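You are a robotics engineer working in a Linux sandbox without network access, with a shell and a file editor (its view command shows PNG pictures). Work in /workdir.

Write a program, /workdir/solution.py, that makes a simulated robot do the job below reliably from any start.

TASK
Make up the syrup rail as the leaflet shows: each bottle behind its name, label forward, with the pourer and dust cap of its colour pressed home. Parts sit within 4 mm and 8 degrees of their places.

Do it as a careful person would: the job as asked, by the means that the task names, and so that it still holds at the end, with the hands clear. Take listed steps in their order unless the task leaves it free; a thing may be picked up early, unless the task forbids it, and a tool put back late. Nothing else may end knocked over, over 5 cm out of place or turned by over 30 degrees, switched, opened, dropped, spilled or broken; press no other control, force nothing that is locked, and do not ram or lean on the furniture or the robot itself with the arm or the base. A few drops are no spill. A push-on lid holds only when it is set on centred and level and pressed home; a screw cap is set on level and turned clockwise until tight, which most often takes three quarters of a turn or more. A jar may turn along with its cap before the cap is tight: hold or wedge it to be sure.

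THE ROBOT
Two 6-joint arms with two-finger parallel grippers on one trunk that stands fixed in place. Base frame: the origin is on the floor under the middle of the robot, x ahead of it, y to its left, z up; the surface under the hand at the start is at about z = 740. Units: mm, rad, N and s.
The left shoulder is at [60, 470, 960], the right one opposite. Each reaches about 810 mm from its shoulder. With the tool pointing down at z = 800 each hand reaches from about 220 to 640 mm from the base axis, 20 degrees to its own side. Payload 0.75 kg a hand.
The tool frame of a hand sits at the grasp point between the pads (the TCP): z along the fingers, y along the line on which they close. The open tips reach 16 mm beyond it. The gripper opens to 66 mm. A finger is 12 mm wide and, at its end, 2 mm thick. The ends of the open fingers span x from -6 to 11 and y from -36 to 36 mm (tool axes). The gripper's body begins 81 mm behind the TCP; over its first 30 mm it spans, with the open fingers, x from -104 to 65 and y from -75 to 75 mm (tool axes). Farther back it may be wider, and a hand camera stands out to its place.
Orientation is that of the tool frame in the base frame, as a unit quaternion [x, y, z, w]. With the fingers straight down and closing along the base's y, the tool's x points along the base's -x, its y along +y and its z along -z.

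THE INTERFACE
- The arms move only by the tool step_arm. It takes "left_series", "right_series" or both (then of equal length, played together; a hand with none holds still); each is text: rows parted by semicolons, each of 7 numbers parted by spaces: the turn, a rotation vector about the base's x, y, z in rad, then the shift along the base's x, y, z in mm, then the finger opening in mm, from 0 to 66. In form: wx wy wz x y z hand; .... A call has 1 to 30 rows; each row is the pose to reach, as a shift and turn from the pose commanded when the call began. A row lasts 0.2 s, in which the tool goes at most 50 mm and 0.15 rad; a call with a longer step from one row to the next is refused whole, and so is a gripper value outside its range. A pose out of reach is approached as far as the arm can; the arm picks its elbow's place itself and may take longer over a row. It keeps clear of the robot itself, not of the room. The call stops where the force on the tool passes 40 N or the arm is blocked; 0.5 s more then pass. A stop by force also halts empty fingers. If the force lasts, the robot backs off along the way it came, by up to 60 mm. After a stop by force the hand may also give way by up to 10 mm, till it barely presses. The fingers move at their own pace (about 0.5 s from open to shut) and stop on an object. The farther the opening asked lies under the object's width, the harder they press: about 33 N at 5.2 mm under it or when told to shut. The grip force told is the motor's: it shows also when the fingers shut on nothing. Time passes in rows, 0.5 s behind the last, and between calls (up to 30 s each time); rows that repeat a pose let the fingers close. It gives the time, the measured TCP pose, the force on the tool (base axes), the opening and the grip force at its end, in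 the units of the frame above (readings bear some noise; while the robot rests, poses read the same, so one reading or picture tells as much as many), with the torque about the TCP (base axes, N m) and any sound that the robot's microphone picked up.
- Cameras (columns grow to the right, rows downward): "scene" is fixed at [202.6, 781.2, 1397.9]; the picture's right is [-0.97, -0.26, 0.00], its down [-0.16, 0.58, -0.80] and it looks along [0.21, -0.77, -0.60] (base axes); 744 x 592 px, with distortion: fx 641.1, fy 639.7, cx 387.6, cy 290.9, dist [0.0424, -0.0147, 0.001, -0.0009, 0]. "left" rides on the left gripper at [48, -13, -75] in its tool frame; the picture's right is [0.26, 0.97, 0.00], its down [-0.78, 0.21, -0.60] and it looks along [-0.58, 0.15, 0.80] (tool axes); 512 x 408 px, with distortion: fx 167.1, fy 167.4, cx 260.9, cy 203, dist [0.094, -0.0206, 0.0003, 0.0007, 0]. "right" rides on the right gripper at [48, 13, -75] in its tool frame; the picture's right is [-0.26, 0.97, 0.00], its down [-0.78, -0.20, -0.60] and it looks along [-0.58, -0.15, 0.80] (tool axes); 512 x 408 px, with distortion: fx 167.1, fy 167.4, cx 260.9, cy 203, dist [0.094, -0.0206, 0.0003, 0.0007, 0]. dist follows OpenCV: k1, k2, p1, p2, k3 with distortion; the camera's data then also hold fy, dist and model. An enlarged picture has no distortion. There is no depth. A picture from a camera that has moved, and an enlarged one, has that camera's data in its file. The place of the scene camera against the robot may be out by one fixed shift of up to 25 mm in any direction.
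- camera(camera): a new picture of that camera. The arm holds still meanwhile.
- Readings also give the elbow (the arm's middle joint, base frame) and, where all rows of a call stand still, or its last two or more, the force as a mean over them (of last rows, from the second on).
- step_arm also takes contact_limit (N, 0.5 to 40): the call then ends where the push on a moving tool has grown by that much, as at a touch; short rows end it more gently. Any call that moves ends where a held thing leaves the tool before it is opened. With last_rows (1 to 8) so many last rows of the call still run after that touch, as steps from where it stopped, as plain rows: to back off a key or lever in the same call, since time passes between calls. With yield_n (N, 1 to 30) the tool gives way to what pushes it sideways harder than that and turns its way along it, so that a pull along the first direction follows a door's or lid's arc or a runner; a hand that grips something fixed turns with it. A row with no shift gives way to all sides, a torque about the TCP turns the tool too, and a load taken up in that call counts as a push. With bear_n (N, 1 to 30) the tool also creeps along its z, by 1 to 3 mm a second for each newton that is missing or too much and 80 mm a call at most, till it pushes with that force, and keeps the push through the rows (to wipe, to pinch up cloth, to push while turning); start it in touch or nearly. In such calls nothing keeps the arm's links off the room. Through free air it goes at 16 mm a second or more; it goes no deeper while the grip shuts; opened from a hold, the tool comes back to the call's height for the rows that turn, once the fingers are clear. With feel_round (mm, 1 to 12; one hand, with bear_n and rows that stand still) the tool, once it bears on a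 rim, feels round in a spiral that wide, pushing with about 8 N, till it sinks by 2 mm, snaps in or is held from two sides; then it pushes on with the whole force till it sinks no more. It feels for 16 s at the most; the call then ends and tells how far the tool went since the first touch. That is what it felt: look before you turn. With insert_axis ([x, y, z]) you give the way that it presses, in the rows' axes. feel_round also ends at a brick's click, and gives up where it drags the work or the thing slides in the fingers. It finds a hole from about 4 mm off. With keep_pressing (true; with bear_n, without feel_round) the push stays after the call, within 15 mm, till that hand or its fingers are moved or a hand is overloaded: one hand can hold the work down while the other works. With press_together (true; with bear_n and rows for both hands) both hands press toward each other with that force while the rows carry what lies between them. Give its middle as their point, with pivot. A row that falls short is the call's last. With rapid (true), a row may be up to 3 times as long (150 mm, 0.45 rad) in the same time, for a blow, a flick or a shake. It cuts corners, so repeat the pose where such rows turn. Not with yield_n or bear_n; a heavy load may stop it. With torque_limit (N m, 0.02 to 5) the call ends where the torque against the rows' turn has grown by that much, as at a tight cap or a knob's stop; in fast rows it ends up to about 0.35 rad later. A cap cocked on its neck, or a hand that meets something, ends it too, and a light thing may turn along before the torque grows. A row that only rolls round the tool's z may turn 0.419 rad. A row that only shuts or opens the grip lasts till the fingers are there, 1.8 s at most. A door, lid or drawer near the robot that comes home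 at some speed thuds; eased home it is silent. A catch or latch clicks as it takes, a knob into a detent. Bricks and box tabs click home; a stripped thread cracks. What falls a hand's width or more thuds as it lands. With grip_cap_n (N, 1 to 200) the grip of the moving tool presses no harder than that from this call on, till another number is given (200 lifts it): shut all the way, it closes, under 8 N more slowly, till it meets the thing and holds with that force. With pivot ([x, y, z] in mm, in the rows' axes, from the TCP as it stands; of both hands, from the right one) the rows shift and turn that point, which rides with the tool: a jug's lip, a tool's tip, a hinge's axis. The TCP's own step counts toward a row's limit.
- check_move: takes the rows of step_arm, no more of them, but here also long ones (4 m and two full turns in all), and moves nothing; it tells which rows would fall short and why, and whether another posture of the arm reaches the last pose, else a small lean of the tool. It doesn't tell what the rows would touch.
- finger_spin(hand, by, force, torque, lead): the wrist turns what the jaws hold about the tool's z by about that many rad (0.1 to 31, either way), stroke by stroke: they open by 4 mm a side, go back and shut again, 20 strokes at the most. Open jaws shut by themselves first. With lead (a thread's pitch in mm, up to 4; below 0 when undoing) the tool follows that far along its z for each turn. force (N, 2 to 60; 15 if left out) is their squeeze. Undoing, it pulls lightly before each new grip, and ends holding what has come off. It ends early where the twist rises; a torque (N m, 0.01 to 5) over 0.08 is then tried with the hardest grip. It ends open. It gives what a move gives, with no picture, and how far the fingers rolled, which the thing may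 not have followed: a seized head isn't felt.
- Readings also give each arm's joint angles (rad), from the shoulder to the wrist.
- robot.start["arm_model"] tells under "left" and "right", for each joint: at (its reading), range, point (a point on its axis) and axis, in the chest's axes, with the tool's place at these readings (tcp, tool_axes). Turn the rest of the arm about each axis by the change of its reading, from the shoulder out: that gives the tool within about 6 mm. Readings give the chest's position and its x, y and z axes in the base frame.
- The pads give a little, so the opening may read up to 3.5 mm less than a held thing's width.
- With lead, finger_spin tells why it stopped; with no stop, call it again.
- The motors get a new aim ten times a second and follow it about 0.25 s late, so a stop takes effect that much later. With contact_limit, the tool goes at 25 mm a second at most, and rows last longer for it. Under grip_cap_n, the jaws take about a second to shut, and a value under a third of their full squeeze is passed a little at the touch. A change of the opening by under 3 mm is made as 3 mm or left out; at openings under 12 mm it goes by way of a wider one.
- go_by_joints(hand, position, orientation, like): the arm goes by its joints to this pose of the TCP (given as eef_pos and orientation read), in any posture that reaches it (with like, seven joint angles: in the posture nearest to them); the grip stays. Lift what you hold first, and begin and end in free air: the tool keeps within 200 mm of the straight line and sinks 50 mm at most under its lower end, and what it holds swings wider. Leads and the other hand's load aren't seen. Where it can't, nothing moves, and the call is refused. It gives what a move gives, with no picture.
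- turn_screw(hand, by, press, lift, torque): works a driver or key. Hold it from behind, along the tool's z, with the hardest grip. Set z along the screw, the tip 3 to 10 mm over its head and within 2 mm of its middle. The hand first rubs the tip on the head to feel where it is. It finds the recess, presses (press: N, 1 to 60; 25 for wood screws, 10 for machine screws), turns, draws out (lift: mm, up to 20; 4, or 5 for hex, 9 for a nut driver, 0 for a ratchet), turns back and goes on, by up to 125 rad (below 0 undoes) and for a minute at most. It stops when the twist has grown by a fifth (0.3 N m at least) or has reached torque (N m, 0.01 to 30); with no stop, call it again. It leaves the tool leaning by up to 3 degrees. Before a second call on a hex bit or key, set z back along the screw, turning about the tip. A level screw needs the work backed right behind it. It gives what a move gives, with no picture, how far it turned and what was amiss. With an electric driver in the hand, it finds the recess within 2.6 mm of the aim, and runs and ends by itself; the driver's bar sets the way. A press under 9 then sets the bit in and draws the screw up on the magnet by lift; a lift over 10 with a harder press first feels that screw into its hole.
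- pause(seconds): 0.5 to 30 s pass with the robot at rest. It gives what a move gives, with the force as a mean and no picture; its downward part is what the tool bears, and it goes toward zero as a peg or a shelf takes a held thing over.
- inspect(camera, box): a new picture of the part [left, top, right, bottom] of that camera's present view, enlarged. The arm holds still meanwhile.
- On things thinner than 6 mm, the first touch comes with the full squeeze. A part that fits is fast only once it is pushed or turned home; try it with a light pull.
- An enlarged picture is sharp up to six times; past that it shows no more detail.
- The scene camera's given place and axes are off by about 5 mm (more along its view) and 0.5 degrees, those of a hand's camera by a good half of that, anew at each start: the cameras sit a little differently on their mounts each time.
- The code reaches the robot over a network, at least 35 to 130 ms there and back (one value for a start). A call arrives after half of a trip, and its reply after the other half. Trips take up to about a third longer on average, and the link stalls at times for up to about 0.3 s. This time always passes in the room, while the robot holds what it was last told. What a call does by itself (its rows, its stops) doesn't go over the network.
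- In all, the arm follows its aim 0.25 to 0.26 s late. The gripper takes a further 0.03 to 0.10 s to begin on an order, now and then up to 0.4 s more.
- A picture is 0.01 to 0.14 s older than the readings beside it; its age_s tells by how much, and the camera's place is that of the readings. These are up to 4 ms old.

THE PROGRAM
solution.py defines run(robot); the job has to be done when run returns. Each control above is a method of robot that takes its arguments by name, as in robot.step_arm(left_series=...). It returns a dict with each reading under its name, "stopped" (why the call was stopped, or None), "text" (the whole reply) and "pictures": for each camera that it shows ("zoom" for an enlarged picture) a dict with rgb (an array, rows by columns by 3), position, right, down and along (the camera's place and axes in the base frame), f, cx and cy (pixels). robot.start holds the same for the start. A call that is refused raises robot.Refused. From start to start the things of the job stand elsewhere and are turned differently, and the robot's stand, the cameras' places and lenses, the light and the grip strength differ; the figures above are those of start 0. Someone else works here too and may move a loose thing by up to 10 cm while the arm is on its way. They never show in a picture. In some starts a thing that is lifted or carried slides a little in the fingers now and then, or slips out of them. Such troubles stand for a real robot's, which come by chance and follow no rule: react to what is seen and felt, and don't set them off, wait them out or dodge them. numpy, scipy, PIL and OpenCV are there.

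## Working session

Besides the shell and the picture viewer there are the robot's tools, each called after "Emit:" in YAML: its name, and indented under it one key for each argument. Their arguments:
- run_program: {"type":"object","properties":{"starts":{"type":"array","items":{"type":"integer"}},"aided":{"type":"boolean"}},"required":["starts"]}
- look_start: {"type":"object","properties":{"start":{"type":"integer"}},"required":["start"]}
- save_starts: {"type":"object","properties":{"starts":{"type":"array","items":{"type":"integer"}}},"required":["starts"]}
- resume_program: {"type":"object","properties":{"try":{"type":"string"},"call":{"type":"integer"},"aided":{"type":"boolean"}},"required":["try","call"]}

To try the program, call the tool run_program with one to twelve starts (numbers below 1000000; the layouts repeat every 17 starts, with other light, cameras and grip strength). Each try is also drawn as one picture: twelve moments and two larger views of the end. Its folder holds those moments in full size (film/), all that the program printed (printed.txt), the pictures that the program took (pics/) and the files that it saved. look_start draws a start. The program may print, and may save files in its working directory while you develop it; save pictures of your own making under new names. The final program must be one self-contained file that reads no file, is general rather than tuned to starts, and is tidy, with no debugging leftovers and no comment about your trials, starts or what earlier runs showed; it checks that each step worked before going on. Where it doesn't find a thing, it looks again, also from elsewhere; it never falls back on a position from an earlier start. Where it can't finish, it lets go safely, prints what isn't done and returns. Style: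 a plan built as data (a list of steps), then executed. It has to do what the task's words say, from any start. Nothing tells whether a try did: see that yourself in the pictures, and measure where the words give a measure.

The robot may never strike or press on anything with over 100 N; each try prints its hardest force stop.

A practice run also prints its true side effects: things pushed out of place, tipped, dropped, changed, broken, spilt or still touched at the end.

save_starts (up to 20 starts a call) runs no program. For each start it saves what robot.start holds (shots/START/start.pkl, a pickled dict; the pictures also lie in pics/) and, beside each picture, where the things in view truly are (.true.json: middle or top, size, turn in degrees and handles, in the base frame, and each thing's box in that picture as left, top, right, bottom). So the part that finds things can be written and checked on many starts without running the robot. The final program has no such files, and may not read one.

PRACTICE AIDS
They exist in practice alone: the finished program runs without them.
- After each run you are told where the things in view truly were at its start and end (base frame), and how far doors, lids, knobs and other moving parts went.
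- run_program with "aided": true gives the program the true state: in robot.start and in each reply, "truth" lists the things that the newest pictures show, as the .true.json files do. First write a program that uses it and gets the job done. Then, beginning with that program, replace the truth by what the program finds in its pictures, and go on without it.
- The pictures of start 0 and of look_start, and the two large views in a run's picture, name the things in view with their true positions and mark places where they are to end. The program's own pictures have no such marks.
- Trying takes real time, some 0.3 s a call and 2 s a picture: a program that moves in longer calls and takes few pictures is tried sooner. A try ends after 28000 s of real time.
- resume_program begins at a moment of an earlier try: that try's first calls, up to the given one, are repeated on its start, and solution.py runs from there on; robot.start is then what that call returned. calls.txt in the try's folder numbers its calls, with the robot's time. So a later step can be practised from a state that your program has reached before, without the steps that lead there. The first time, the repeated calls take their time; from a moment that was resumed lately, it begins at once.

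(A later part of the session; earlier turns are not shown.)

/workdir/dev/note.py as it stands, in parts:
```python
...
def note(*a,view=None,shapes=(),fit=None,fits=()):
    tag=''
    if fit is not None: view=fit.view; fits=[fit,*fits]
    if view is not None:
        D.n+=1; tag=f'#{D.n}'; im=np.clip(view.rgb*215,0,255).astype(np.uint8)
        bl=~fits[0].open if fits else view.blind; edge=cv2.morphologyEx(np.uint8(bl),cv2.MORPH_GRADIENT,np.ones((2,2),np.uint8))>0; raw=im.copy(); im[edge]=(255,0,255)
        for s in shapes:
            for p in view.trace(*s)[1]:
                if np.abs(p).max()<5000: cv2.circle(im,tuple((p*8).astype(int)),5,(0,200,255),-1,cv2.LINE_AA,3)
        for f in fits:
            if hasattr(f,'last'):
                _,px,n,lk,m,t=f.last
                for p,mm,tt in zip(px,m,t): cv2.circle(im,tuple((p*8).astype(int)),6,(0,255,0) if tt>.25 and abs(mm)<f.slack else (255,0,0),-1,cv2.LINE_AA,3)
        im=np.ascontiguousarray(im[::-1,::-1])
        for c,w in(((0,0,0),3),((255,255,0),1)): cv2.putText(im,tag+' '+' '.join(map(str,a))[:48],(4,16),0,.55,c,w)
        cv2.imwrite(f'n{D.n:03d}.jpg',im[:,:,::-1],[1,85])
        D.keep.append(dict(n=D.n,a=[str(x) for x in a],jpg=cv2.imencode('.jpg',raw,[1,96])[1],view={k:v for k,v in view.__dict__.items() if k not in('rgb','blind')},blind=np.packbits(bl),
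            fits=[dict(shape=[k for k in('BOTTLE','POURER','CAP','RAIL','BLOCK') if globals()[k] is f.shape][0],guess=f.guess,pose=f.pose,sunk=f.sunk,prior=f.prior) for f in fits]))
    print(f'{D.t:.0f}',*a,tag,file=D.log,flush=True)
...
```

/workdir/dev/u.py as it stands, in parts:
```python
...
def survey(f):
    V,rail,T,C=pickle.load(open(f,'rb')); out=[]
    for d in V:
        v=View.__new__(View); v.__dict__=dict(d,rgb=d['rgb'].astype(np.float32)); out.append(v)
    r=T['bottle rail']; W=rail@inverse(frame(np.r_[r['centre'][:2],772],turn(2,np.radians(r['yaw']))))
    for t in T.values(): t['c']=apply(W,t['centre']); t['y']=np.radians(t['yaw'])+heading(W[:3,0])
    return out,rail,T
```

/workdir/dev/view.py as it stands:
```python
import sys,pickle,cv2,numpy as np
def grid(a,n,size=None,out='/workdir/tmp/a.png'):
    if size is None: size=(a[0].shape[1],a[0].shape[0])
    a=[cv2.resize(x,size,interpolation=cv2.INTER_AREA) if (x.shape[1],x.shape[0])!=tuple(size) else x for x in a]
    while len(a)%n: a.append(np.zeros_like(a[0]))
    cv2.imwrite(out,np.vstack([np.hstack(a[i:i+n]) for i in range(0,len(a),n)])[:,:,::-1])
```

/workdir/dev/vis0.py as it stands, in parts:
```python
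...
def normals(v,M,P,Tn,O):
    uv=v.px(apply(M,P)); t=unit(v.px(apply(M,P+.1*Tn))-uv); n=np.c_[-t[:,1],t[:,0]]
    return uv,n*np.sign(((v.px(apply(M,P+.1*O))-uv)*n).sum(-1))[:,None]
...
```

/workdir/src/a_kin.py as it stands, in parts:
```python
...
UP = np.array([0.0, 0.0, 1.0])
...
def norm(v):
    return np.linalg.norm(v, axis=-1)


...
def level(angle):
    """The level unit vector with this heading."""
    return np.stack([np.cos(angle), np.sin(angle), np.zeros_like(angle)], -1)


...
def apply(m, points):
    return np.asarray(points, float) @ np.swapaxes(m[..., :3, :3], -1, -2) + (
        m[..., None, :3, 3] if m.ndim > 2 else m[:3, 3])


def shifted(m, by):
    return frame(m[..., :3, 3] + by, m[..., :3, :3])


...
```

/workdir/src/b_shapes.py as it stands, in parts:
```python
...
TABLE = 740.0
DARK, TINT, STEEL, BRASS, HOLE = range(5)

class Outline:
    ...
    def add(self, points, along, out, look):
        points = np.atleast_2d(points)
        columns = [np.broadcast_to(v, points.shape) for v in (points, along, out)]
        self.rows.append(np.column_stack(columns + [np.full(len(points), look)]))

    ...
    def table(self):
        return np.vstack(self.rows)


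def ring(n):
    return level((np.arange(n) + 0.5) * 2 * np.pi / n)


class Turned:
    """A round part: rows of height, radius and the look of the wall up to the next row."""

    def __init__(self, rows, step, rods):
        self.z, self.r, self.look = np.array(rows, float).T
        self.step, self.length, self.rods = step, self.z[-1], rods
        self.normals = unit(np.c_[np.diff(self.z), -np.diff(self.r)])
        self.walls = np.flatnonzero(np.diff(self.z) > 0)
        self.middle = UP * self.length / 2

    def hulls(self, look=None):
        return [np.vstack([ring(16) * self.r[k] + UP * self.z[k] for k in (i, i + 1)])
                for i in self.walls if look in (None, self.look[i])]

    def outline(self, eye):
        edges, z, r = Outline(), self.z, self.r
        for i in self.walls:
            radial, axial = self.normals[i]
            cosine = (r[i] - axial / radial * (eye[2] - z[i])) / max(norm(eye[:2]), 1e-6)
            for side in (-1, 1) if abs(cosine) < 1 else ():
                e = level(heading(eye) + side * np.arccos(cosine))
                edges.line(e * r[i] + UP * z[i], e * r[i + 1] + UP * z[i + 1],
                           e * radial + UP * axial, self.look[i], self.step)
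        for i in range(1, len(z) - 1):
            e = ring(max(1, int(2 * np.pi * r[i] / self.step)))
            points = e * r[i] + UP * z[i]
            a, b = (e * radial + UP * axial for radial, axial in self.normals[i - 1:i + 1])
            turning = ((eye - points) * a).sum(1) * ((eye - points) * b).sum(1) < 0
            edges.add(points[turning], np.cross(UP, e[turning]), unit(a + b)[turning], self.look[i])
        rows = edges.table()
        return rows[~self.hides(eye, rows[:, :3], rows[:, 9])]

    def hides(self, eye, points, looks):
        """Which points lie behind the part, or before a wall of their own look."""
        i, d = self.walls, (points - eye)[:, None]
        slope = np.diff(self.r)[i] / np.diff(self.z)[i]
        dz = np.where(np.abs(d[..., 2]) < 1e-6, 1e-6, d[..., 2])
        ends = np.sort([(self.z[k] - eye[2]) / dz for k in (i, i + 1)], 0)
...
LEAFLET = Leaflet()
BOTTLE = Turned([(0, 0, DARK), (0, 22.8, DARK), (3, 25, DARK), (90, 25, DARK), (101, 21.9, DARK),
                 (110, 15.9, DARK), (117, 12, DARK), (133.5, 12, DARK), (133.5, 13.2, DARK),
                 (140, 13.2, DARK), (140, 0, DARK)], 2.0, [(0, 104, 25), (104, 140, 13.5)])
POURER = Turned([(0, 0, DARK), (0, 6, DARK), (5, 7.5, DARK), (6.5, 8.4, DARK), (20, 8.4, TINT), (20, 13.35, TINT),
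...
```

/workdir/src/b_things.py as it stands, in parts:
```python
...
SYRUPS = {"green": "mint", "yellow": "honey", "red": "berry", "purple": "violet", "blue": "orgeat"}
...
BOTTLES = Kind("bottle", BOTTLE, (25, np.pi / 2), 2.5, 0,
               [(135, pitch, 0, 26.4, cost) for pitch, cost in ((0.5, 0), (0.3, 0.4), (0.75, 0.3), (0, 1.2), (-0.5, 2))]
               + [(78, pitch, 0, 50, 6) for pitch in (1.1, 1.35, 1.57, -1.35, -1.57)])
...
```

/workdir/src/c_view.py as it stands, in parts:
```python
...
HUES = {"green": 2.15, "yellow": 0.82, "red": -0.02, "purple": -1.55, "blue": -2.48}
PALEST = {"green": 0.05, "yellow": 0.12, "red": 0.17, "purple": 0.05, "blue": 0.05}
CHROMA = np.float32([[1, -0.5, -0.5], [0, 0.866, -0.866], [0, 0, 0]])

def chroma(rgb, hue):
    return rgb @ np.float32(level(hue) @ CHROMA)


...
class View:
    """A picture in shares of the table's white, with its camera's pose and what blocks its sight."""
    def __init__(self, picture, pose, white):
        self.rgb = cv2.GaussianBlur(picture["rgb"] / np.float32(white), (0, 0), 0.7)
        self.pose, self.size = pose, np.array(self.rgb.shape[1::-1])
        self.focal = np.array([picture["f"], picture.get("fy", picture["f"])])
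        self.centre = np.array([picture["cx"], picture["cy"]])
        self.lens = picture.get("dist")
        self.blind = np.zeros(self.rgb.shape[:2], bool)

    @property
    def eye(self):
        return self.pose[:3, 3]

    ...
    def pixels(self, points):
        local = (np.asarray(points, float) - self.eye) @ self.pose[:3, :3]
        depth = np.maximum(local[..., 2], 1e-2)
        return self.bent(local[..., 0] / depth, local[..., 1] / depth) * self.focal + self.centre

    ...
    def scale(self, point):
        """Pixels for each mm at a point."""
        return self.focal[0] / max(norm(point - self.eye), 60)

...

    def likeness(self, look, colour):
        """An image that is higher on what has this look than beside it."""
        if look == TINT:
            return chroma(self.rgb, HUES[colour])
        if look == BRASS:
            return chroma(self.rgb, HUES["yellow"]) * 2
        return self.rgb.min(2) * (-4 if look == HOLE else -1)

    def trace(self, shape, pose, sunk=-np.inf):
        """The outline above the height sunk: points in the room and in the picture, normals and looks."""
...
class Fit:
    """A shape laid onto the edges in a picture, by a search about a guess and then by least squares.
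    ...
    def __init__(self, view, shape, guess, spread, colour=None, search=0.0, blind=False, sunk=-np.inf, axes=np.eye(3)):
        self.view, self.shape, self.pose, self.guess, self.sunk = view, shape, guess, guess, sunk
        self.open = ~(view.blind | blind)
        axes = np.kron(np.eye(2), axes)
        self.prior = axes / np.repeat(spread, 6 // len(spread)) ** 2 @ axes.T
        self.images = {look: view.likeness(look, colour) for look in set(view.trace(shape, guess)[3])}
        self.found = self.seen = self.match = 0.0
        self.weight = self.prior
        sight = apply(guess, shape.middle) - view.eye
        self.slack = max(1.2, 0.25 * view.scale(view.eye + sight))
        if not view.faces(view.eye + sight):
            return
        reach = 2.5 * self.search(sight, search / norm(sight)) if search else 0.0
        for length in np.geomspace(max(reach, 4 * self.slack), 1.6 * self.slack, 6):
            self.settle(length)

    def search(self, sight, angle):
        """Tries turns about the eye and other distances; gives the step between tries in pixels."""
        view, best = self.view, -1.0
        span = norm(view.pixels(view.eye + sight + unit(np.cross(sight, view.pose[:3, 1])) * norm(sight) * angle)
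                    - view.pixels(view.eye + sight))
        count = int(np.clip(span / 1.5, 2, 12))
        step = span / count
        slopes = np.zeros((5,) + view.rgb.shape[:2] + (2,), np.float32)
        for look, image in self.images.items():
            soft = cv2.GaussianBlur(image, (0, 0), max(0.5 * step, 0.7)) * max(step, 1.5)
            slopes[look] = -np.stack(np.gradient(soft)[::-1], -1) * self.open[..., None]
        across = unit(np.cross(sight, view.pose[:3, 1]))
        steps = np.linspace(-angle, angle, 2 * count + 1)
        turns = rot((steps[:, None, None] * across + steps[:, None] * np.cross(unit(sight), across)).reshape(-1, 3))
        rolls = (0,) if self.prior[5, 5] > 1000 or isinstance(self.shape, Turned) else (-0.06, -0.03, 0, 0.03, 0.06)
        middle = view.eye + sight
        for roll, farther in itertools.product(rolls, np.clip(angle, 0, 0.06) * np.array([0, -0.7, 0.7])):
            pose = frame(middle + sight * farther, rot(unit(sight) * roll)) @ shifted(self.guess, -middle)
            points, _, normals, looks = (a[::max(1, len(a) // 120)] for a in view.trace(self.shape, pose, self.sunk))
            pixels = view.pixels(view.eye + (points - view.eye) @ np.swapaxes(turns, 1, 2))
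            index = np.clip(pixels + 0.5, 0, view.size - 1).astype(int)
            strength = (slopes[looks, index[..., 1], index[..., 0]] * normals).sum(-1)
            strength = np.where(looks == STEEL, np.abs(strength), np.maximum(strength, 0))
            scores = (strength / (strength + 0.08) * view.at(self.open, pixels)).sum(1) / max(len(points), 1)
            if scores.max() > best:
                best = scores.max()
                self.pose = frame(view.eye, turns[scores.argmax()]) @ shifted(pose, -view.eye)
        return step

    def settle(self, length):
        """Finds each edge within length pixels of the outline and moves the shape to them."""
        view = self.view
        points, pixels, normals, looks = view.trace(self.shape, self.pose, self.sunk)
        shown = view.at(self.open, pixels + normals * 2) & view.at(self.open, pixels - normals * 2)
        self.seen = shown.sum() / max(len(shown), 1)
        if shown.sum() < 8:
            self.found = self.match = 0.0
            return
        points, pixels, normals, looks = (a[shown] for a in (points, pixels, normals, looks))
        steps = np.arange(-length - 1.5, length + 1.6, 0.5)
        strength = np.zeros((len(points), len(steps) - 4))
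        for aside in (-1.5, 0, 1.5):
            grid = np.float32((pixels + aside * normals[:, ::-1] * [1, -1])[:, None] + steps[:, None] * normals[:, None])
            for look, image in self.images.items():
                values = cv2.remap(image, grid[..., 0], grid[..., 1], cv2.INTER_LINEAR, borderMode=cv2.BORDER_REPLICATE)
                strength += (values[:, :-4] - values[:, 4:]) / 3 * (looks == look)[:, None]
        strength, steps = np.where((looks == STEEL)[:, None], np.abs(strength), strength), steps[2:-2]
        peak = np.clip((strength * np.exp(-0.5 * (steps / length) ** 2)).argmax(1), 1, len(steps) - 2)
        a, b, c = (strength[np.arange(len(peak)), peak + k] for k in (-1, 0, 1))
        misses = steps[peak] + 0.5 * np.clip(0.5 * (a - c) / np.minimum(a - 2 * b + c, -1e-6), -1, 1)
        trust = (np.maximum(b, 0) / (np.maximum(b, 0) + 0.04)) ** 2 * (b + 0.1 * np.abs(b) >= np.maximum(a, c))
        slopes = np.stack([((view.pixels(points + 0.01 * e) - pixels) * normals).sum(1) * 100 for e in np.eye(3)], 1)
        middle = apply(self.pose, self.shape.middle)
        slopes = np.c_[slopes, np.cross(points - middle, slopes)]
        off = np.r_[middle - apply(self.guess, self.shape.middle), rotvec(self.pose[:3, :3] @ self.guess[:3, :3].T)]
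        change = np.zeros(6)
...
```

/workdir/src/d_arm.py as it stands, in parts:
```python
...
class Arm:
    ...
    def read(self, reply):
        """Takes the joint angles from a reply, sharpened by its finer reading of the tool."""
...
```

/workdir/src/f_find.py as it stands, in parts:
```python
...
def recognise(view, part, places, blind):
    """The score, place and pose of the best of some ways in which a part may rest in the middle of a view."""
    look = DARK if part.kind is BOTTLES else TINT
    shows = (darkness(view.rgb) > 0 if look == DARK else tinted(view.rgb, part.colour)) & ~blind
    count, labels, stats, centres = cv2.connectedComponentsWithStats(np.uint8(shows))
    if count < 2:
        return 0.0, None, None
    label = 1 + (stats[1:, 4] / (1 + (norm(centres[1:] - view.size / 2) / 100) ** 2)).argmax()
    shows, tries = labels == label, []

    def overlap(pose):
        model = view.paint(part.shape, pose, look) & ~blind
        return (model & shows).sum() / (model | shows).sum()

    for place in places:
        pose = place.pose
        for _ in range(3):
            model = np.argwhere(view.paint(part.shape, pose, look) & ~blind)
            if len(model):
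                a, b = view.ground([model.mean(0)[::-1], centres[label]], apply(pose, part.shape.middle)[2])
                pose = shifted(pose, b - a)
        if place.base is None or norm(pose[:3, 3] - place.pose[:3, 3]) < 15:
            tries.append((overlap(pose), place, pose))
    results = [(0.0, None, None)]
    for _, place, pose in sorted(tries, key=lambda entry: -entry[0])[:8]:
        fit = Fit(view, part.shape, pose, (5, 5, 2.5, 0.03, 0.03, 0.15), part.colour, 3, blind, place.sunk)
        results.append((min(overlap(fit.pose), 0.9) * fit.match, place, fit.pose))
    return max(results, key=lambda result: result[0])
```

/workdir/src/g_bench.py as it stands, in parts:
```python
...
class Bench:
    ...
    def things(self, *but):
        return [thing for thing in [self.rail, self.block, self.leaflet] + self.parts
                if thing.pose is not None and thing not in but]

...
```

View /workdir/tmp/a.png

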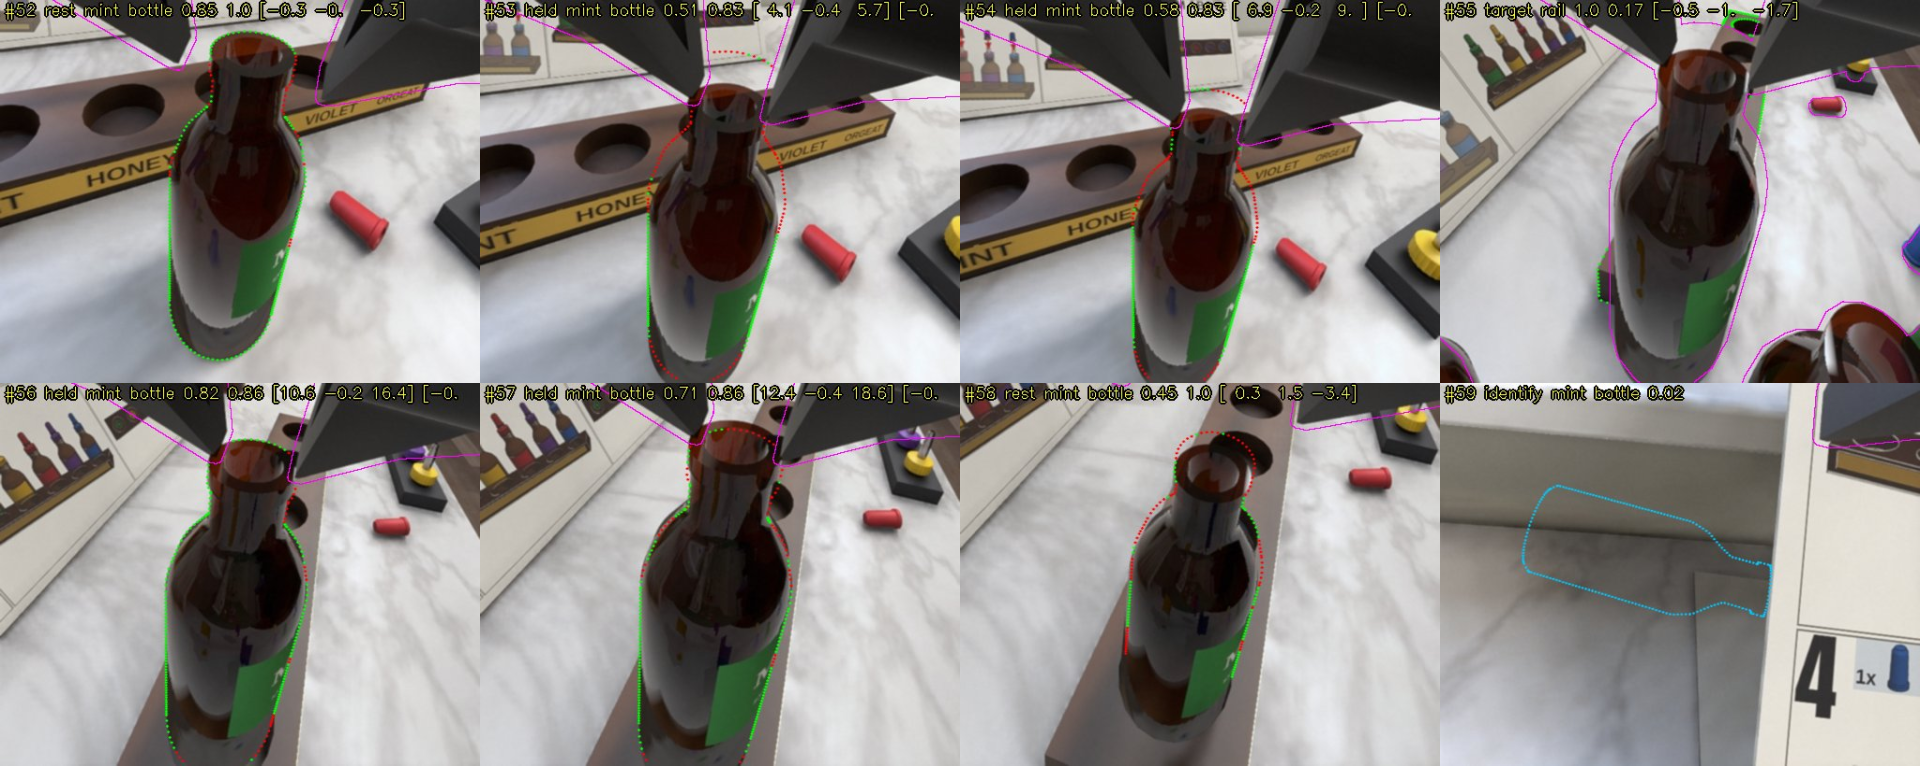

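```bash
cd /workdir && for s in 0 10; do echo == $s; grep -E " (held|grip) " runs/018_start$s/log.txt | grep -v REPLY | sed -E 's/ bottle| dust| pourer//; s/ +/ /g' | cut -c1-75 | head -64; done
```

```text
== 0
194 grip mint right 0.75 24.0 [-0.2 0.6 0.4] 
195 held mint 0.8 0.63 [ 1.6 -0.1 -0.4] [-0.4 0.2 0.4] #13
200 held mint 0.78 0.63 [ 1.7 0.1 -0.7] [ 0.1 -0.2 -0.1] #14
229 grip mint left 0.5 25.0 [-0.4 0.2 0.3] 
231 held mint 0.86 0.83 [ 1. -0.1 -0.1] [ 0.3 -0.3 -0.2] #18
236 held mint 0.85 0.83 [ 0.8 -0. 0.1] [ 0. 0.1 -0. ] #20
239 held mint 0.84 0.83 [ 1.1 -0. -0.2] [-0. -0.2 0. ] #21
258 grip mint left 0.5 25.0 [-0. -1.4 0.6] 
260 held mint 0.87 0.84 [ 2.4 -0.2 -0.4] [ 0.1 -0.4 -0. ] #25
265 held mint 0.88 0.84 [ 2.1 -0.1 0. ] [ 0. 0.3 -0. ] #27
269 held mint 0.87 0.84 [ 2.4 -0.1 -0.3] [-0. -0.2 0. ] #28
291 grip mint left 0.5 25.0 [ 0.5 -0.5 0.4] 
293 held mint 0.87 0.84 [ 2.4 -0.2 -0.3] [ 0. -0.2 -0. ] #32
298 held mint 0.84 0.85 [ 2.3 -0.1 -0.2] [ 0. 0.1 -0. ] #34
302 held mint 0.87 0.85 [ 2.5 -0.2 -0.4] [-0. -0.1 0. ] #35
320 grip mint left 0.5 25.0 [ 0.1 -0.7 -0.1] 
321 held mint 0.87 0.84 [ 2.2 -0.2 -0.7] [-0.3 0.1 0.1] #39
326 held mint 0.86 0.84 [ 1.9 -0.1 -0.3] [ 0. 0.2 -0. ] #41
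330 held mint 0.87 0.84 [ 2.2 -0.2 -0.6] [-0. -0.2 0. ] #42
347 grip mint left 0.5 25.0 [ 0. -0.4 -0.7] 
349 held mint 0.86 0.83 [ 1.3 -0.3 -1.2] [-0.3 -0.4 0.2] #46
354 held mint 0.87 0.83 [ 1. -0.2 -0.9] [ 0.1 0.2 -0. ] #48
358 held mint 0.85 0.82 [ 1.2 -0.2 -1.1] [-0.1 -0.1 0. ] #49
378 grip mint left 0.5 25.0 [-0.5 -0.3 -0.5] 
380 held mint 0.51 0.83 [ 4.1 -0.4 5.7] [-0.7 0.7 0.4] #53
380 held mint 0.58 0.83 [ 6.9 -0.2 9. ] [-0.6 0.2 0.3] #54
385 held mint 0.82 0.86 [10.6 -0.2 16.4] [-0.1 0.1 0. ] #56
396 held mint 0.71 0.86 [12.4 -0.4 18.6] [-0.2 1.4 0.1] #57
== 10
192 grip orgeat left 0.5 24.2 [-0.7 -1.5 0.1] 
194 held orgeat 0.9 0.84 [ 1.9 -0.4 -0.7] [-0.4 -0.2 0.2] #13
197 held orgeat 0.79 0.84 [ 2.1 -0.5 -0.7] [-0. -0.1 0. ] #14
230 grip orgeat right 0.5 24.8 [ 0.5 -1.1 -1.9] 
232 held orgeat 0.92 0.82 [-0.7 0. -2.1] [-0.3 -0.5 0.1] #18
238 held orgeat 0.75 0.81 [-1.4 -0.2 -1.5] [-0.1 0.5 0. ] #20
273 grip violet left 0.5 24.8 [-0.4 -0. 0.1] 
274 held violet 0.93 0.84 [ 1.2 -0.2 -0.4] [-0.2 -0.5 0.1] #24
278 held violet 0.83 0.84 [ 1.3 -0.4 -0.4] [-0.1 -0. 0.1] #25
308 grip violet right 0.5 24.8 [ 0. -0.4 -0.9] 
310 held violet 0.95 0.82 [ 0.4 0.1 -0.7] [-0.2 -0.2 0.1] #29
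314 held violet 0.7 0.82 [ 0.4 -0.1 -0.7] [-0. 0.1 0. ] #31
323 held violet 0.72 0.82 [ 0. -0.2 -0.6] [ 0. 0.8 -0. ] #32
333 held violet 0.73 0.81 [-0.2 -0.2 -0.6] [ 0.2 0.6 -0.1] #33
366 grip berry right 0.5 24.8 [ 0.2 0.5 -0. ] 
367 held berry 0.94 0.84 [ 1. 0.1 -0.4] [-0. -0.1 0. ] #37
376 held berry 0.74 0.83 [ 0.3 -0.1 0.2] [-0.1 0.4 0. ] #39
405 grip mint right 0.75 24.8 [ 0.1 -0.6 -0.5] 
407 held mint 0.85 0.64 [ 0.4 -0.3 -0.4] [-0.2 -0.1 0.2] #43
416 held mint 0.62 0.69 [ 1.2 -0.4 0.8] [ 0.7 -2. -0.6] #45
419 held mint 0.74 0.65 [ 1.7 0.3 -0.4] [-0.4 1.4 0.4] #46
450 grip mint left 0.5 24.8 [-0.5 -1. -0.4] 
452 held mint 0.74 0.82 [ 2.5 -0.4 -1.1] [-0.3 -0.3 0.2] #50
456 held mint 0.76 0.82 [ 2.1 -0.1 -0.8] [ 0.1 0.2 -0.1] #52
468 held mint 0.8 0.8 [ 1.6 0. -0.5] [-0.1 0.8 0.1] #53
479 held mint 0.8 0.79 [ 1.6 -0. -0.6] [-0. 0.7 0. ] #54
506 grip honey left 0.5 24.2 [-0.5 0.5 -0.3] 
508 held honey 0.98 0.83 [ 0.9 0.1 -0.1] [ 0.2 -0.1 -0.1] #58
512 held honey 0.92 0.84 [ 1. 0. -0.2] [-0. -0.1 0. ] #59
540 grip honey left 0.5 24.8 [ 0.5 -0.2 -1. ] 
542 held honey 1.0 0.83 [ 1.1 -0.1 -1.6] [-0.3 -0.3 0.2] #63
549 held honey 0.74 0.83 [ 1.2 -0.3 -1.6] [-0.3 -0.4 0.1] #65
591 grip purple right 0.5 25.4 [ 0.5 -0.5 -0.3] 
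593 held purple 0.83 0.79 [2.8 0.2 6.3] [-0.1 1.4 0. ] #71
599 held purple 0.82 0.79 [ 2.2 -0. 8.1] [-0.2 0.6 0.1] #72
642 grip blue right 0.5 25.1 [0.9 0.2 1. ] 
643 held blue 0.9 0.81 [3.3 0.2 7.8] [-0. 2.1 0. ] #78
649 held blue 0.82 0.8 [3.1 0.2 7.6] [-0.2 0.7 0.1] #79
666 held blue 0.84 0.8 [3.1 0.2 7.8] [-0. -0.3 0. ] #82
682 held blue 0.85 0.8 [3.2 0.2 7.8] [ 0. -0.2 -0. ] #85
716 grip red right 0.25 25.1 [ 1.2 -0.5 0.8] 
718 held red 0.78 0.78 [ 2.5 -0.1 9.4] [ 0.1 -0.1 -0. ] #91
724 held red 0.76 0.78 [ 2.8 -0. 9. ] [ 0.2 -0.5 -0.1] #92
726 held red 0.75 0.78 [ 2.7 -0. 9. ] [ 0.2 -0.5 -0.1] #94
731 held red 0.75 0.79 [ 2.7 -0.1 9.1] [-0.1 0.2 0. ] #96
761 grip red right 0.25 25.4 [-0. 0.3 -0.4] 
763 held red 0.73 0.77 [1.5 0.1 8.1] [-0. -0.3 0. ] #100
767 held red 0.79 0.77 [1.5 0. 8. ] [ 0.3 -0.1 -0.1] #101
769 held red 0.79 0.77 [1.4 0. 8.2] [ 0.1 0. -0. ] #103
775 held red 0.74 0.77 [1.5 0. 8. ] [ 0. 0.7 -0. ] #105
798 grip red right 0.25 25.1 [-0.2 -0.1 -0.3] 
800 held red 0.76 0.78 [1.8 0. 8.7] [-0.1 0.5 0. ] #109
804 held red 0.78 0.78 [1.9 0. 8.7] [ 0.2 -1. -0. ] #110
843 grip red right 0.25 25.1 [0.6 0.4 1.5] 
868 grip red right 0.25 25.4 [-0.4 -0.7 -1.3] 
893 grip red right 0.25 25.1 [-0.8 0.6 1.1] 
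922 grip green right 0.75 25.4 [-1.1 0.5 0.3] 
923 held green 0.68 0.81 [2.7 0.2 7. ] [-0.4 1.5 0.4] #125
929 held green 0.84 0.81 [ 2. -0.1 9.7] [ 0.2 1.6 -0.2] #126
971 grip yellow right -1.25 25.1 [0.1 0.1 1. ] 
973 held yellow 0.81 0.75 [2.2 0. 9.7] [-0.1 -0.4 -0.2] #132
982 held yellow 0.77 0.75 [3. 0.1 8.6] [0. 0.5 0.1] #133
1023 grip yellow cap right 0.5 13.9 [-0.2 -0.8 -1.5] 
1024 held yellow cap 1.0 0.49 [ 0.8 -0. 6.9] [-0. -0.2 0. ] #139
```

```bash
cd /workdir && grep -E " (enter|down|target|check|stop) " runs/018_start10/log.txt | grep -v REPLY | sed -E 's/ bottle| dust| pourer//; s/ +/ /g' | cut -c1-70 | head -48
```

```text
194 stop table [384. 32. 740.] 1.0 
202 down [ 0.1 -1.1 0.1] [-0.9 0.6 1. ] 
232 stop home [ 435. -224. 750.] 1.0 
236 target rail 0.99 0.45 [ 0.9 0.3 -0.1] #19
248 enter [-1.2 -0.9 -7.9] [2. 1.7 4.6] 
250 down [0.6 0.5 0.6] [-2.6 -1.8 -2.9] 
253 check 1.2 0.8 0.6 
274 stop table [384. 32. 740.] 1.0 
281 down [-0.8 -0.5 0.2] [-2.6 1.1 -1.7] 
310 stop home [ 455. -153. 750.] 1.0 
313 target rail 0.95 0.47 [ 1.9 2.5 -3.2] #30
321 enter [3. 2.6 4. ] [-0.6 -0.3 14.5] 
331 enter [3.2 2.4 3.9] [ 0. -1. 15.9] 
341 enter [ 0.4 0.8 -6.7] [-3.3 -2.8 -3.5] 
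343 down [2.3 2.6 4.6] [-5.7 -3.8 1.5] 
346 check 1.4 -0.2 1.6 
367 stop home [475. -81. 750.] 1.0 
374 target rail 0.82 0.35 [0.1 0.2 0.5] #38
384 enter [ 0.4 0.3 -4.1] [ 0.2 0.5 -2.4] 
387 down [0.9 0.9 0.5] [-2.4 -2.7 -0.8] 
390 check 1.4 0.3 1.1 
407 stop home [515. 61. 750.] 1.0 
414 target rail 0.0 0.0 [0. 0. 0.] #44
416 stop table [384. 32. 740.] 1.0 
423 down [0.3 0.8 1.3] [-1.1 -2.3 -0.5] 
452 stop home [515. 61. 750.] 1.0 
454 target rail 0.68 0.47 [-0.3 0.4 -2.4] #51
466 enter [ 2.1 -2.1 1.9] [ 1.7 0.4 14.1] 
477 enter [ 0.8 -2.2 1.5] [ 0.6 -2. 12.3] 
489 enter [ -1.4 0.5 -10.3] [ 1.3 -1.1 2.8] 
490 down [ 0.4 -1.4 1.9] [ 6.4 -4.6 2.7] 
494 check 1.4 0.3 1.1 
508 stop table [516. 188. 740.] 1.0 
515 down [ 0.3 -1.1 -0.1] [-1.2 -0.4 -1.5] 
542 stop home [495. -10. 750.] 1.0 
547 target rail 0.8 0.42 [ 0.2 1.4 -0.7] #64
557 enter [-0. -0.2 -5.2] [0.4 0. 0.1] 
559 down [ 0.7 -1.3 1.1] [-10.5 9.2 -3.8] 
571 check 0.4 0.3 2.1 
593 stop home [ 454. -154. 871.] 1.0 
599 target violet 0.65 0.98 [-0.6 -0. -0.3] #73
604 target violet 0.76 0.91 [1. 0.7 0.2] #74
612 enter [ 0.5 0.3 -5.2] [-6.2 -3.2 -2.7] 
614 down [ 0.2 -1.6 1.5] [-3.4 -4.2 -1.1] 
625 check 0.74 0.91 [0.3 0.2 0.2] #75
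643 stop home [ 435. -224. 871.] 1.0 
649 target orgeat 0.74 0.91 [ 0.5 0.5 -0.6] #80
655 target orgeat 0.78 0.85 [ 0.4 -0.1 0.4] #81
```

```bash
cd /workdir && cat >> dev/u.py <<'EOF'
def kept(run):
    T,K=pickle.load(open(glob.glob(f'/workdir/runs/{run}/keep.pkl')[0],'rb'))[:2]; return T,{k['n']:k for k in K}
def kview(k):
    v=View.__new__(View); v.__dict__=dict(k['view']); v.rgb=cv2.imdecode(k['jpg'],1).astype(np.float32)/215
    v.blind=np.unpackbits(k['blind'])[:v.rgb.shape[0]*v.rgb.shape[1]].reshape(v.rgb.shape[:2])>0; return v
def colour_of(k):
    s=' '.join(k['a'])
    for c,n in SYRUPS.items():
        if c in s or n in s: return c
def refit(k,search,i=0,guess=None,colour=None):
    f=k['fits'][i]; v=kview(k); w,U=np.linalg.eigh(f['prior'][:3,:3]); sp=1/np.sqrt(np.diag(f['prior']))
    return Fit(v,globals()[f['shape']],f['guess'] if guess is None else guess,sp,colour or colour_of(k) or 'red',search,False,f['sunk'])
def flip(im): return np.ascontiguousarray(im[::-1,::-1])
EOF
cat > tmp/t1.py <<'EOF'
exec(open('/workdir/dev/u.py').read())
T,K=kept('018_start10')
ns=[n for n,k in K.items() if k['a'][0]=='target' and 'bottle' in k['a'][1]]
print(ns)
a=[]
for n in [73,80,93,127,134,24,29,62]:
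    k=K[n]; v=kview(k); f=k['fits'][0]
    c=v.pixels(apply(f['pose'],UP*140)); s=v.scale(apply(f['pose'],UP*140))*24
    im=np.clip(v.rgb,0,1)**0.6*255
    M=np.array([[200/s,0,200-c[0]*200/s],[0,200/s,200-c[1]*200/s]])
    im=cv2.warpAffine(np.uint8(im),M,(400,400),flags=cv2.INTER_CUBIC)
    for r in (9,13.2):
        for p in v.pixels(apply(f['pose'],ring(24)*r+UP*140)): cv2.circle(im,tuple(((M@np.r_[p,1])*8).astype(int)),8,(0,255,0),-1,cv2.LINE_AA,3)
    a.append(flip(im))
grid(a,4,(400,400))
EOF
python3 tmp/t1.py
```

```text
[73, 74, 80, 81, 83, 84, 86, 87, 93, 102, 111, 112, 127, 128, 134, 135]
```

View /workdir/tmp/a.png

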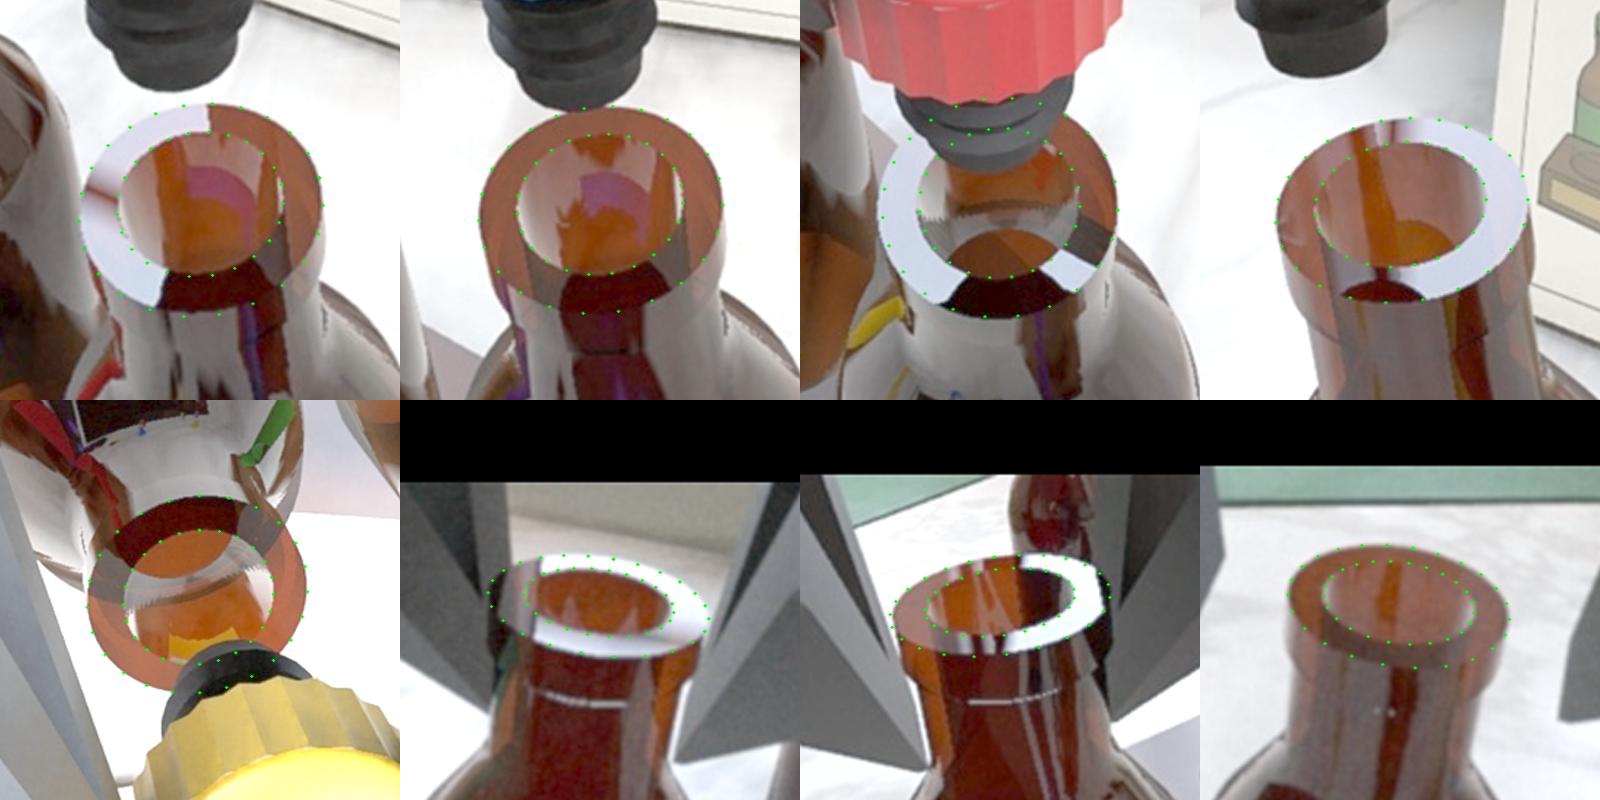

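```bash
cd /workdir && cp -r src tmp/src018 && python3 - <<'EOF'
import re
p='src/b_shapes.py'; s=open(p).read()
s=s.replace("DARK, TINT, STEEL, BRASS, HOLE = range(5)","DARK, TINT, SHINY, BRASS, HOLE, GLASS = range(6)")
s=s.replace("STEEL","SHINY")
s=s.replace('''    """A round part: rows of height, radius and the look of the wall up to the next row."""

    def __init__(self, rows, step, rods):
        self.z, self.r, self.look = np.array(rows, float).T
        self.step, self.length, self.rods = step, self.z[-1], rods''','''    """A round part: rows of height, radius and the look of the wall up to the next row.

    rods are the cylinders that it fills; bore is the radius of a mouth in its top.
    """

    def __init__(self, rows, step, rods, bore=None):
        self.z, self.r, self.look = np.array(rows, float).T
        self.step, self.length, self.rods, self.bore = step, self.z[-1], rods, bore''')
s=s.replace('''        rows = edges.table()
        return rows[~self.hides(eye, rows[:, :3], rows[:, 9])]
''','''        rows = edges.table()
        edges.rows = [rows[~self.hides(eye, rows[:, :3], rows[:, 9])]]
        if self.bore and eye[2] - self.length > 0.3 * norm(eye[:2]):
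            e = ring(40)
            for e, radius in ((e, self.bore), (e[e @ eye > r[-2]], r[-2])):
                edges.add(e * radius + UP * self.length, np.cross(UP, e), e, SHINY)
        return edges.table()
''')
s=s.replace('''BOTTLE = Turned([(0, 0, DARK), (0, 22.8, DARK), (3, 25, DARK), (90, 25, DARK), (101, 21.9, DARK),
                 (110, 15.9, DARK), (117, 12, DARK), (133.5, 12, DARK), (133.5, 13.2, DARK),
                 (140, 13.2, DARK), (140, 0, DARK)], 2.0, [(0, 104, 25), (104, 140, 13.5)])''','''BOTTLE = Turned([(z, r, GLASS) for z, r in ((0, 0), (0, 22.8), (3, 25), (90, 25), (101, 21.9), (110, 15.9), (117, 12),
                                            (133.5, 12), (133.5, 13.2), (140, 13.2), (140, 0))],
                2.0, [(0, 104, 25), (104, 140, 13.5)], bore=8.9)''')
open(p,'w').write(s)
p='src/c_view.py'; s=open(p).read()
s=s.replace('''CHROMA = np''','''ANY_EDGE = np.array([0.0, 0.25, 0.7, 0.0, 0.0, 0.6])
CHROMA = np''')
s=s.replace('''        self.images = {look: view.likeness(look, colour) for look in set(view.trace(shape, guess)[3])}
        self.found = self.seen = self.match = 0.0
        self.weight = self.prior
        sight = apply(guess, shape.middle) - view.eye
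''','''        self.found = self.seen = self.match = 0.0
        self.weight = self.prior
        sight = apply(guess, shape.middle) - view.eye
        self.near = view.scale(view.eye + sight) > 1.2
        self.images = {look: view.likeness(look, colour) for look in range(len(ANY_EDGE))}
        self.tones = np.sqrt(view.rgb)
''')
s=s.replace('''    def search(self, sight, angle):''','''    def trace(self, pose):
        """The outline; from afar, without the fine edges of shiny things."""
        outline = self.view.trace(self.shape, pose, self.sunk)
        return [column[(outline[3] != SHINY) | self.near] for column in outline]

    def strength(self, looks, drop, change):
        """How strong an edge is: by the drop in likeness across it or, from near by, by any change of tone."""
        return np.maximum(drop * (looks != SHINY), self.near * ANY_EDGE[looks] * norm(change))

    def search(self, sight, angle):''')
s=s.replace('''        slopes = np.zeros((5,) + view.rgb.shape[:2] + (2,), np.float32)
        for look, image in self.images.items():
            soft = cv2.GaussianBlur(image, (0, 0), max(0.5 * step, 0.7)) * max(step, 1.5)
            slopes[look] = -np.stack(np.gradient(soft)[::-1], -1) * self.open[..., None]
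''','''        soft = cv2.GaussianBlur(self.layers, (0, 0), max(0.5 * step, 0.7))
        slopes = np.stack([cv2.Sobel(soft, -1, k, 1 - k, ksize=1, scale=-max(step, 1.5) / 2) for k in (1, 0)], -1)
''')
s=s.replace('''            points, _, normals, looks = (a[::max(1, len(a) // 120)] for a in view.trace(self.shape, pose, self.sunk))''','''            points, _, normals, looks = (a[::max(1, len(a) // 120)] for a in self.trace(pose))''')
s=s.replace('''            strength = (slopes[looks, index[..., 1], index[..., 0]] * normals).sum(-1)
            strength = np.where(looks == STEEL, np.abs(strength), np.maximum(strength, 0))
''','''            strength = self.strength(looks, np.einsum("tplk,pk->tpl", slopes[index[..., 1], index[..., 0]], normals))
''')
s=s.replace('''        self.images = {look: view.likeness(look, colour) for look in range(len(ANY_EDGE))}
        self.tones = np.sqrt(view.rgb)
''','''        self.layers = view.layers(colour)
''')
s=s.replace('''    def strength(self, looks, drop, change):
        """How strong an edge is: by the drop in likeness across it or, from near by, by any change of tone."""
        return np.maximum(drop * (looks != SHINY), self.near * ANY_EDGE[looks] * norm(change))
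''','''    def strength(self, looks, drops):
        """How strong edges are: by the drop in their look's layer or, from near by, by any change of tone."""
        layer, gain, any_edge = EDGES[looks].T
        own = drops[:, np.arange(len(looks)), layer.astype(int)]
        return np.maximum(gain * own, self.near * any_edge * norm(drops[..., 2:]))
''')
s=s.replace('''ANY_EDGE = np.array([0.0, 0.25, 0.7, 0.0, 0.0, 0.6])
''','''EDGES = np.array([(0, 1, 0), (1, 1, 0.25), (0, 0, 0.7), (1, 2, 0), (0, 4, 0), (0, 1, 0.6)])
''')
s=s.replace('''    def likeness(self, look, colour):
        """An image that is higher on what has this look than beside it."""
        if look == TINT:
            return chroma(self.rgb, HUES[colour])
        if look == BRASS:
            return chroma(self.rgb, HUES["yellow"]) * 2
        return self.rgb.min(2) * (-4 if look == HOLE else -1)
''','''    def layers(self, colour):
        """Darkness, the strength of a colour (of brass if none is given), and three tones."""
        if colour not in self.stacks:
            self.stacks[colour] = np.dstack([-self.rgb.min(2), chroma(self.rgb, HUES[colour or "yellow"]), np.sqrt(self.rgb)])
        return self.stacks[colour]
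''')
s=s.replace('''        self.blind = np.zeros(self.rgb.shape[:2], bool)

    @property''','''        self.blind, self.stacks = np.zeros(self.rgb.shape[:2], bool), {}

    @property''')
s=s.replace('''        points, pixels, normals, looks = view.trace(self.shape, self.pose, self.sunk)
        shown''','''        points, pixels, normals, looks = self.trace(self.pose)
        shown''')
s=s.replace('''        strength = np.zeros((len(points), len(steps) - 4))
        for aside in (-1.5, 0, 1.5):
            grid = np.float32((pixels + aside * normals[:, ::-1] * [1, -1])[:, None] + steps[:, None] * normals[:, None])
            for look, image in self.images.items():
                values = cv2.remap(image, grid[..., 0], grid[..., 1], cv2.INTER_LINEAR, borderMode=cv2.BORDER_REPLICATE)
                strength += (values[:, :-4] - values[:, 4:]) / 3 * (looks == look)[:, None]
        strength, steps = np.where((looks == STEEL)[:, None], np.abs(strength), strength), steps[2:-2]
''','''        grids = [np.float32(pixels + aside * normals[:, ::-1] * [1, -1] + steps[:, None, None] * normals) for aside in (-1.5, 0, 1.5)]
        values = sum(cv2.remap(self.layers, grid, None, cv2.INTER_LINEAR, borderMode=cv2.BORDER_REPLICATE) for grid in grids) / 3
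        strength, steps = self.strength(looks, values[:-4] - values[4:]).T, steps[2:-2]
''')
open(p,'w').write(s)
p='src/f_find.py'; s=open(p).read()
s=s.replace("look = DARK if part.kind is BOTTLES else TINT","look = GLASS if part.kind is BOTTLES else TINT").replace("if look == DARK else","if look == GLASS else")
open(p,'w').write(s)
p='dev/u.py'; s=open(p).read()
s=s.replace("v.__dict__=dict(k['view']);","v.__dict__=dict(k['view'],stacks={});").replace("dict(d,rgb=d['rgb'].astype(np.float32))","dict(d,rgb=d['rgb'].astype(np.float32),stacks={})").replace("colour or colour_of(k) or 'red'","colour or colour_of(k)")
open(p,'w').write(s)
p='dev/note.py'; s=open(p).read()
s=s.replace("not in('rgb','blind')","not in('rgb','blind','stacks')")
open(p,'w').write(s)
EOF
cat > tmp/t2.py <<'EOF'
exec(open('/workdir/dev/u.py').read())
import collections
R=collections.defaultdict(list); rng=np.random.default_rng(0); t0=time.time()
for run in ('018_start10','018_start0'):
  T,K=kept(run)
  for n,k in K.items():
    if not k['fits'] or k['a'][0] not in('rest','held','target'): continue
    f=k['fits'][0]; a=refit(k,7); old=float(k['a'][2])
    d=rng.normal(size=3)*[1,1,.4]; d=d/norm(d)*5
    b=refit(k,7,guess=shifted(f['guess'],d))
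    e=level(rng.uniform(0,7))*(45 if f['shape']=='BOTTLE' else 25); c=refit(k,7,guess=shifted(f['guess'],e))
    top=UP*getattr(a.shape,'length',0)
    R[k['a'][0],f['shape']].append((old,a.match,norm(apply(a.pose,top)-apply(f['pose'],top)),norm(apply(a.pose,top)-apply(b.pose,top)),c.match,n))
for key,v in R.items():
    v=np.array(v); print(key,len(v),'old',np.percentile(v[:,0],[0,50]),'new',np.percentile(v[:,1],[0,10,50]),'shift',np.percentile(v[:,2],[50,100]),'repeat',np.percentile(v[:,3],[50,90,100]),'false',np.percentile(v[:,4],[50,100]), int(v[v[:,1].argmin(),5]))
print(time.time()-t0)
EOF
python3 tmp/t2.py
```

```text
('rest', 'BOTTLE') 50 old [0.45 0.84] new [0.78 0.83 0.9 ] shift [0.16 4.78] repeat [0.04 2.63 2.86] false [0.21 0.43] 68
('held', 'BOTTLE') 44 old [0.51 0.84] new [0.48 0.8  0.89] shift [0.39 4.64] repeat [ 0.15  4.66 14.26] false [0.25 0.44] 53
('target', 'RAIL') 12 old [0.   0.99] new [0.   0.81 0.99] shift [0.04 0.42] repeat [0.36 3.7  5.  ] false [0.19 0.72] 44
('rest', 'POURER') 22 old [0.79 0.91] new [0.79 0.84 0.92] shift [0.14 0.44] repeat [0.02 0.06 0.19] false [0.19 0.37] 123
('held', 'POURER') 20 old [0.68 0.79] new [0.63 0.7  0.77] shift [0.35 5.17] repeat [1.39 4.14 5.58] false [0.27 0.36] 101
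('target', 'BOTTLE') 16 old [0.38 0.76] new [0.81 0.82 0.89] shift [0.32 4.86] repeat [0.05 0.32 3.97] false [0.24 0.48] 93
('target', 'BLOCK') 2 old [0.82 0.85] new [0.84 0.84 0.85] shift [0.64 1.26] repeat [0.64 1.13 1.26] false [0.44 0.69] 95
('rest', 'CAP') 10 old [0.89 0.99] new [0.98 0.98 1.  ] shift [0.16 0.37] repeat [0.02 0.06 0.08] false [0.14 0.28] 166
('held', 'CAP') 10 old [0.82 0.99] new [0.98 0.98 1.  ] shift [0.17 0.69] repeat [0.2  0.66 0.95] false [0.16 0.39] 154
('target', 'POURER') 10 old [0.91 0.95] new [0.92 0.92 0.98] shift [0.07 0.48] repeat [0.03 0.05 0.12] false [0.2  0.35] 162
61.76317811012268
```

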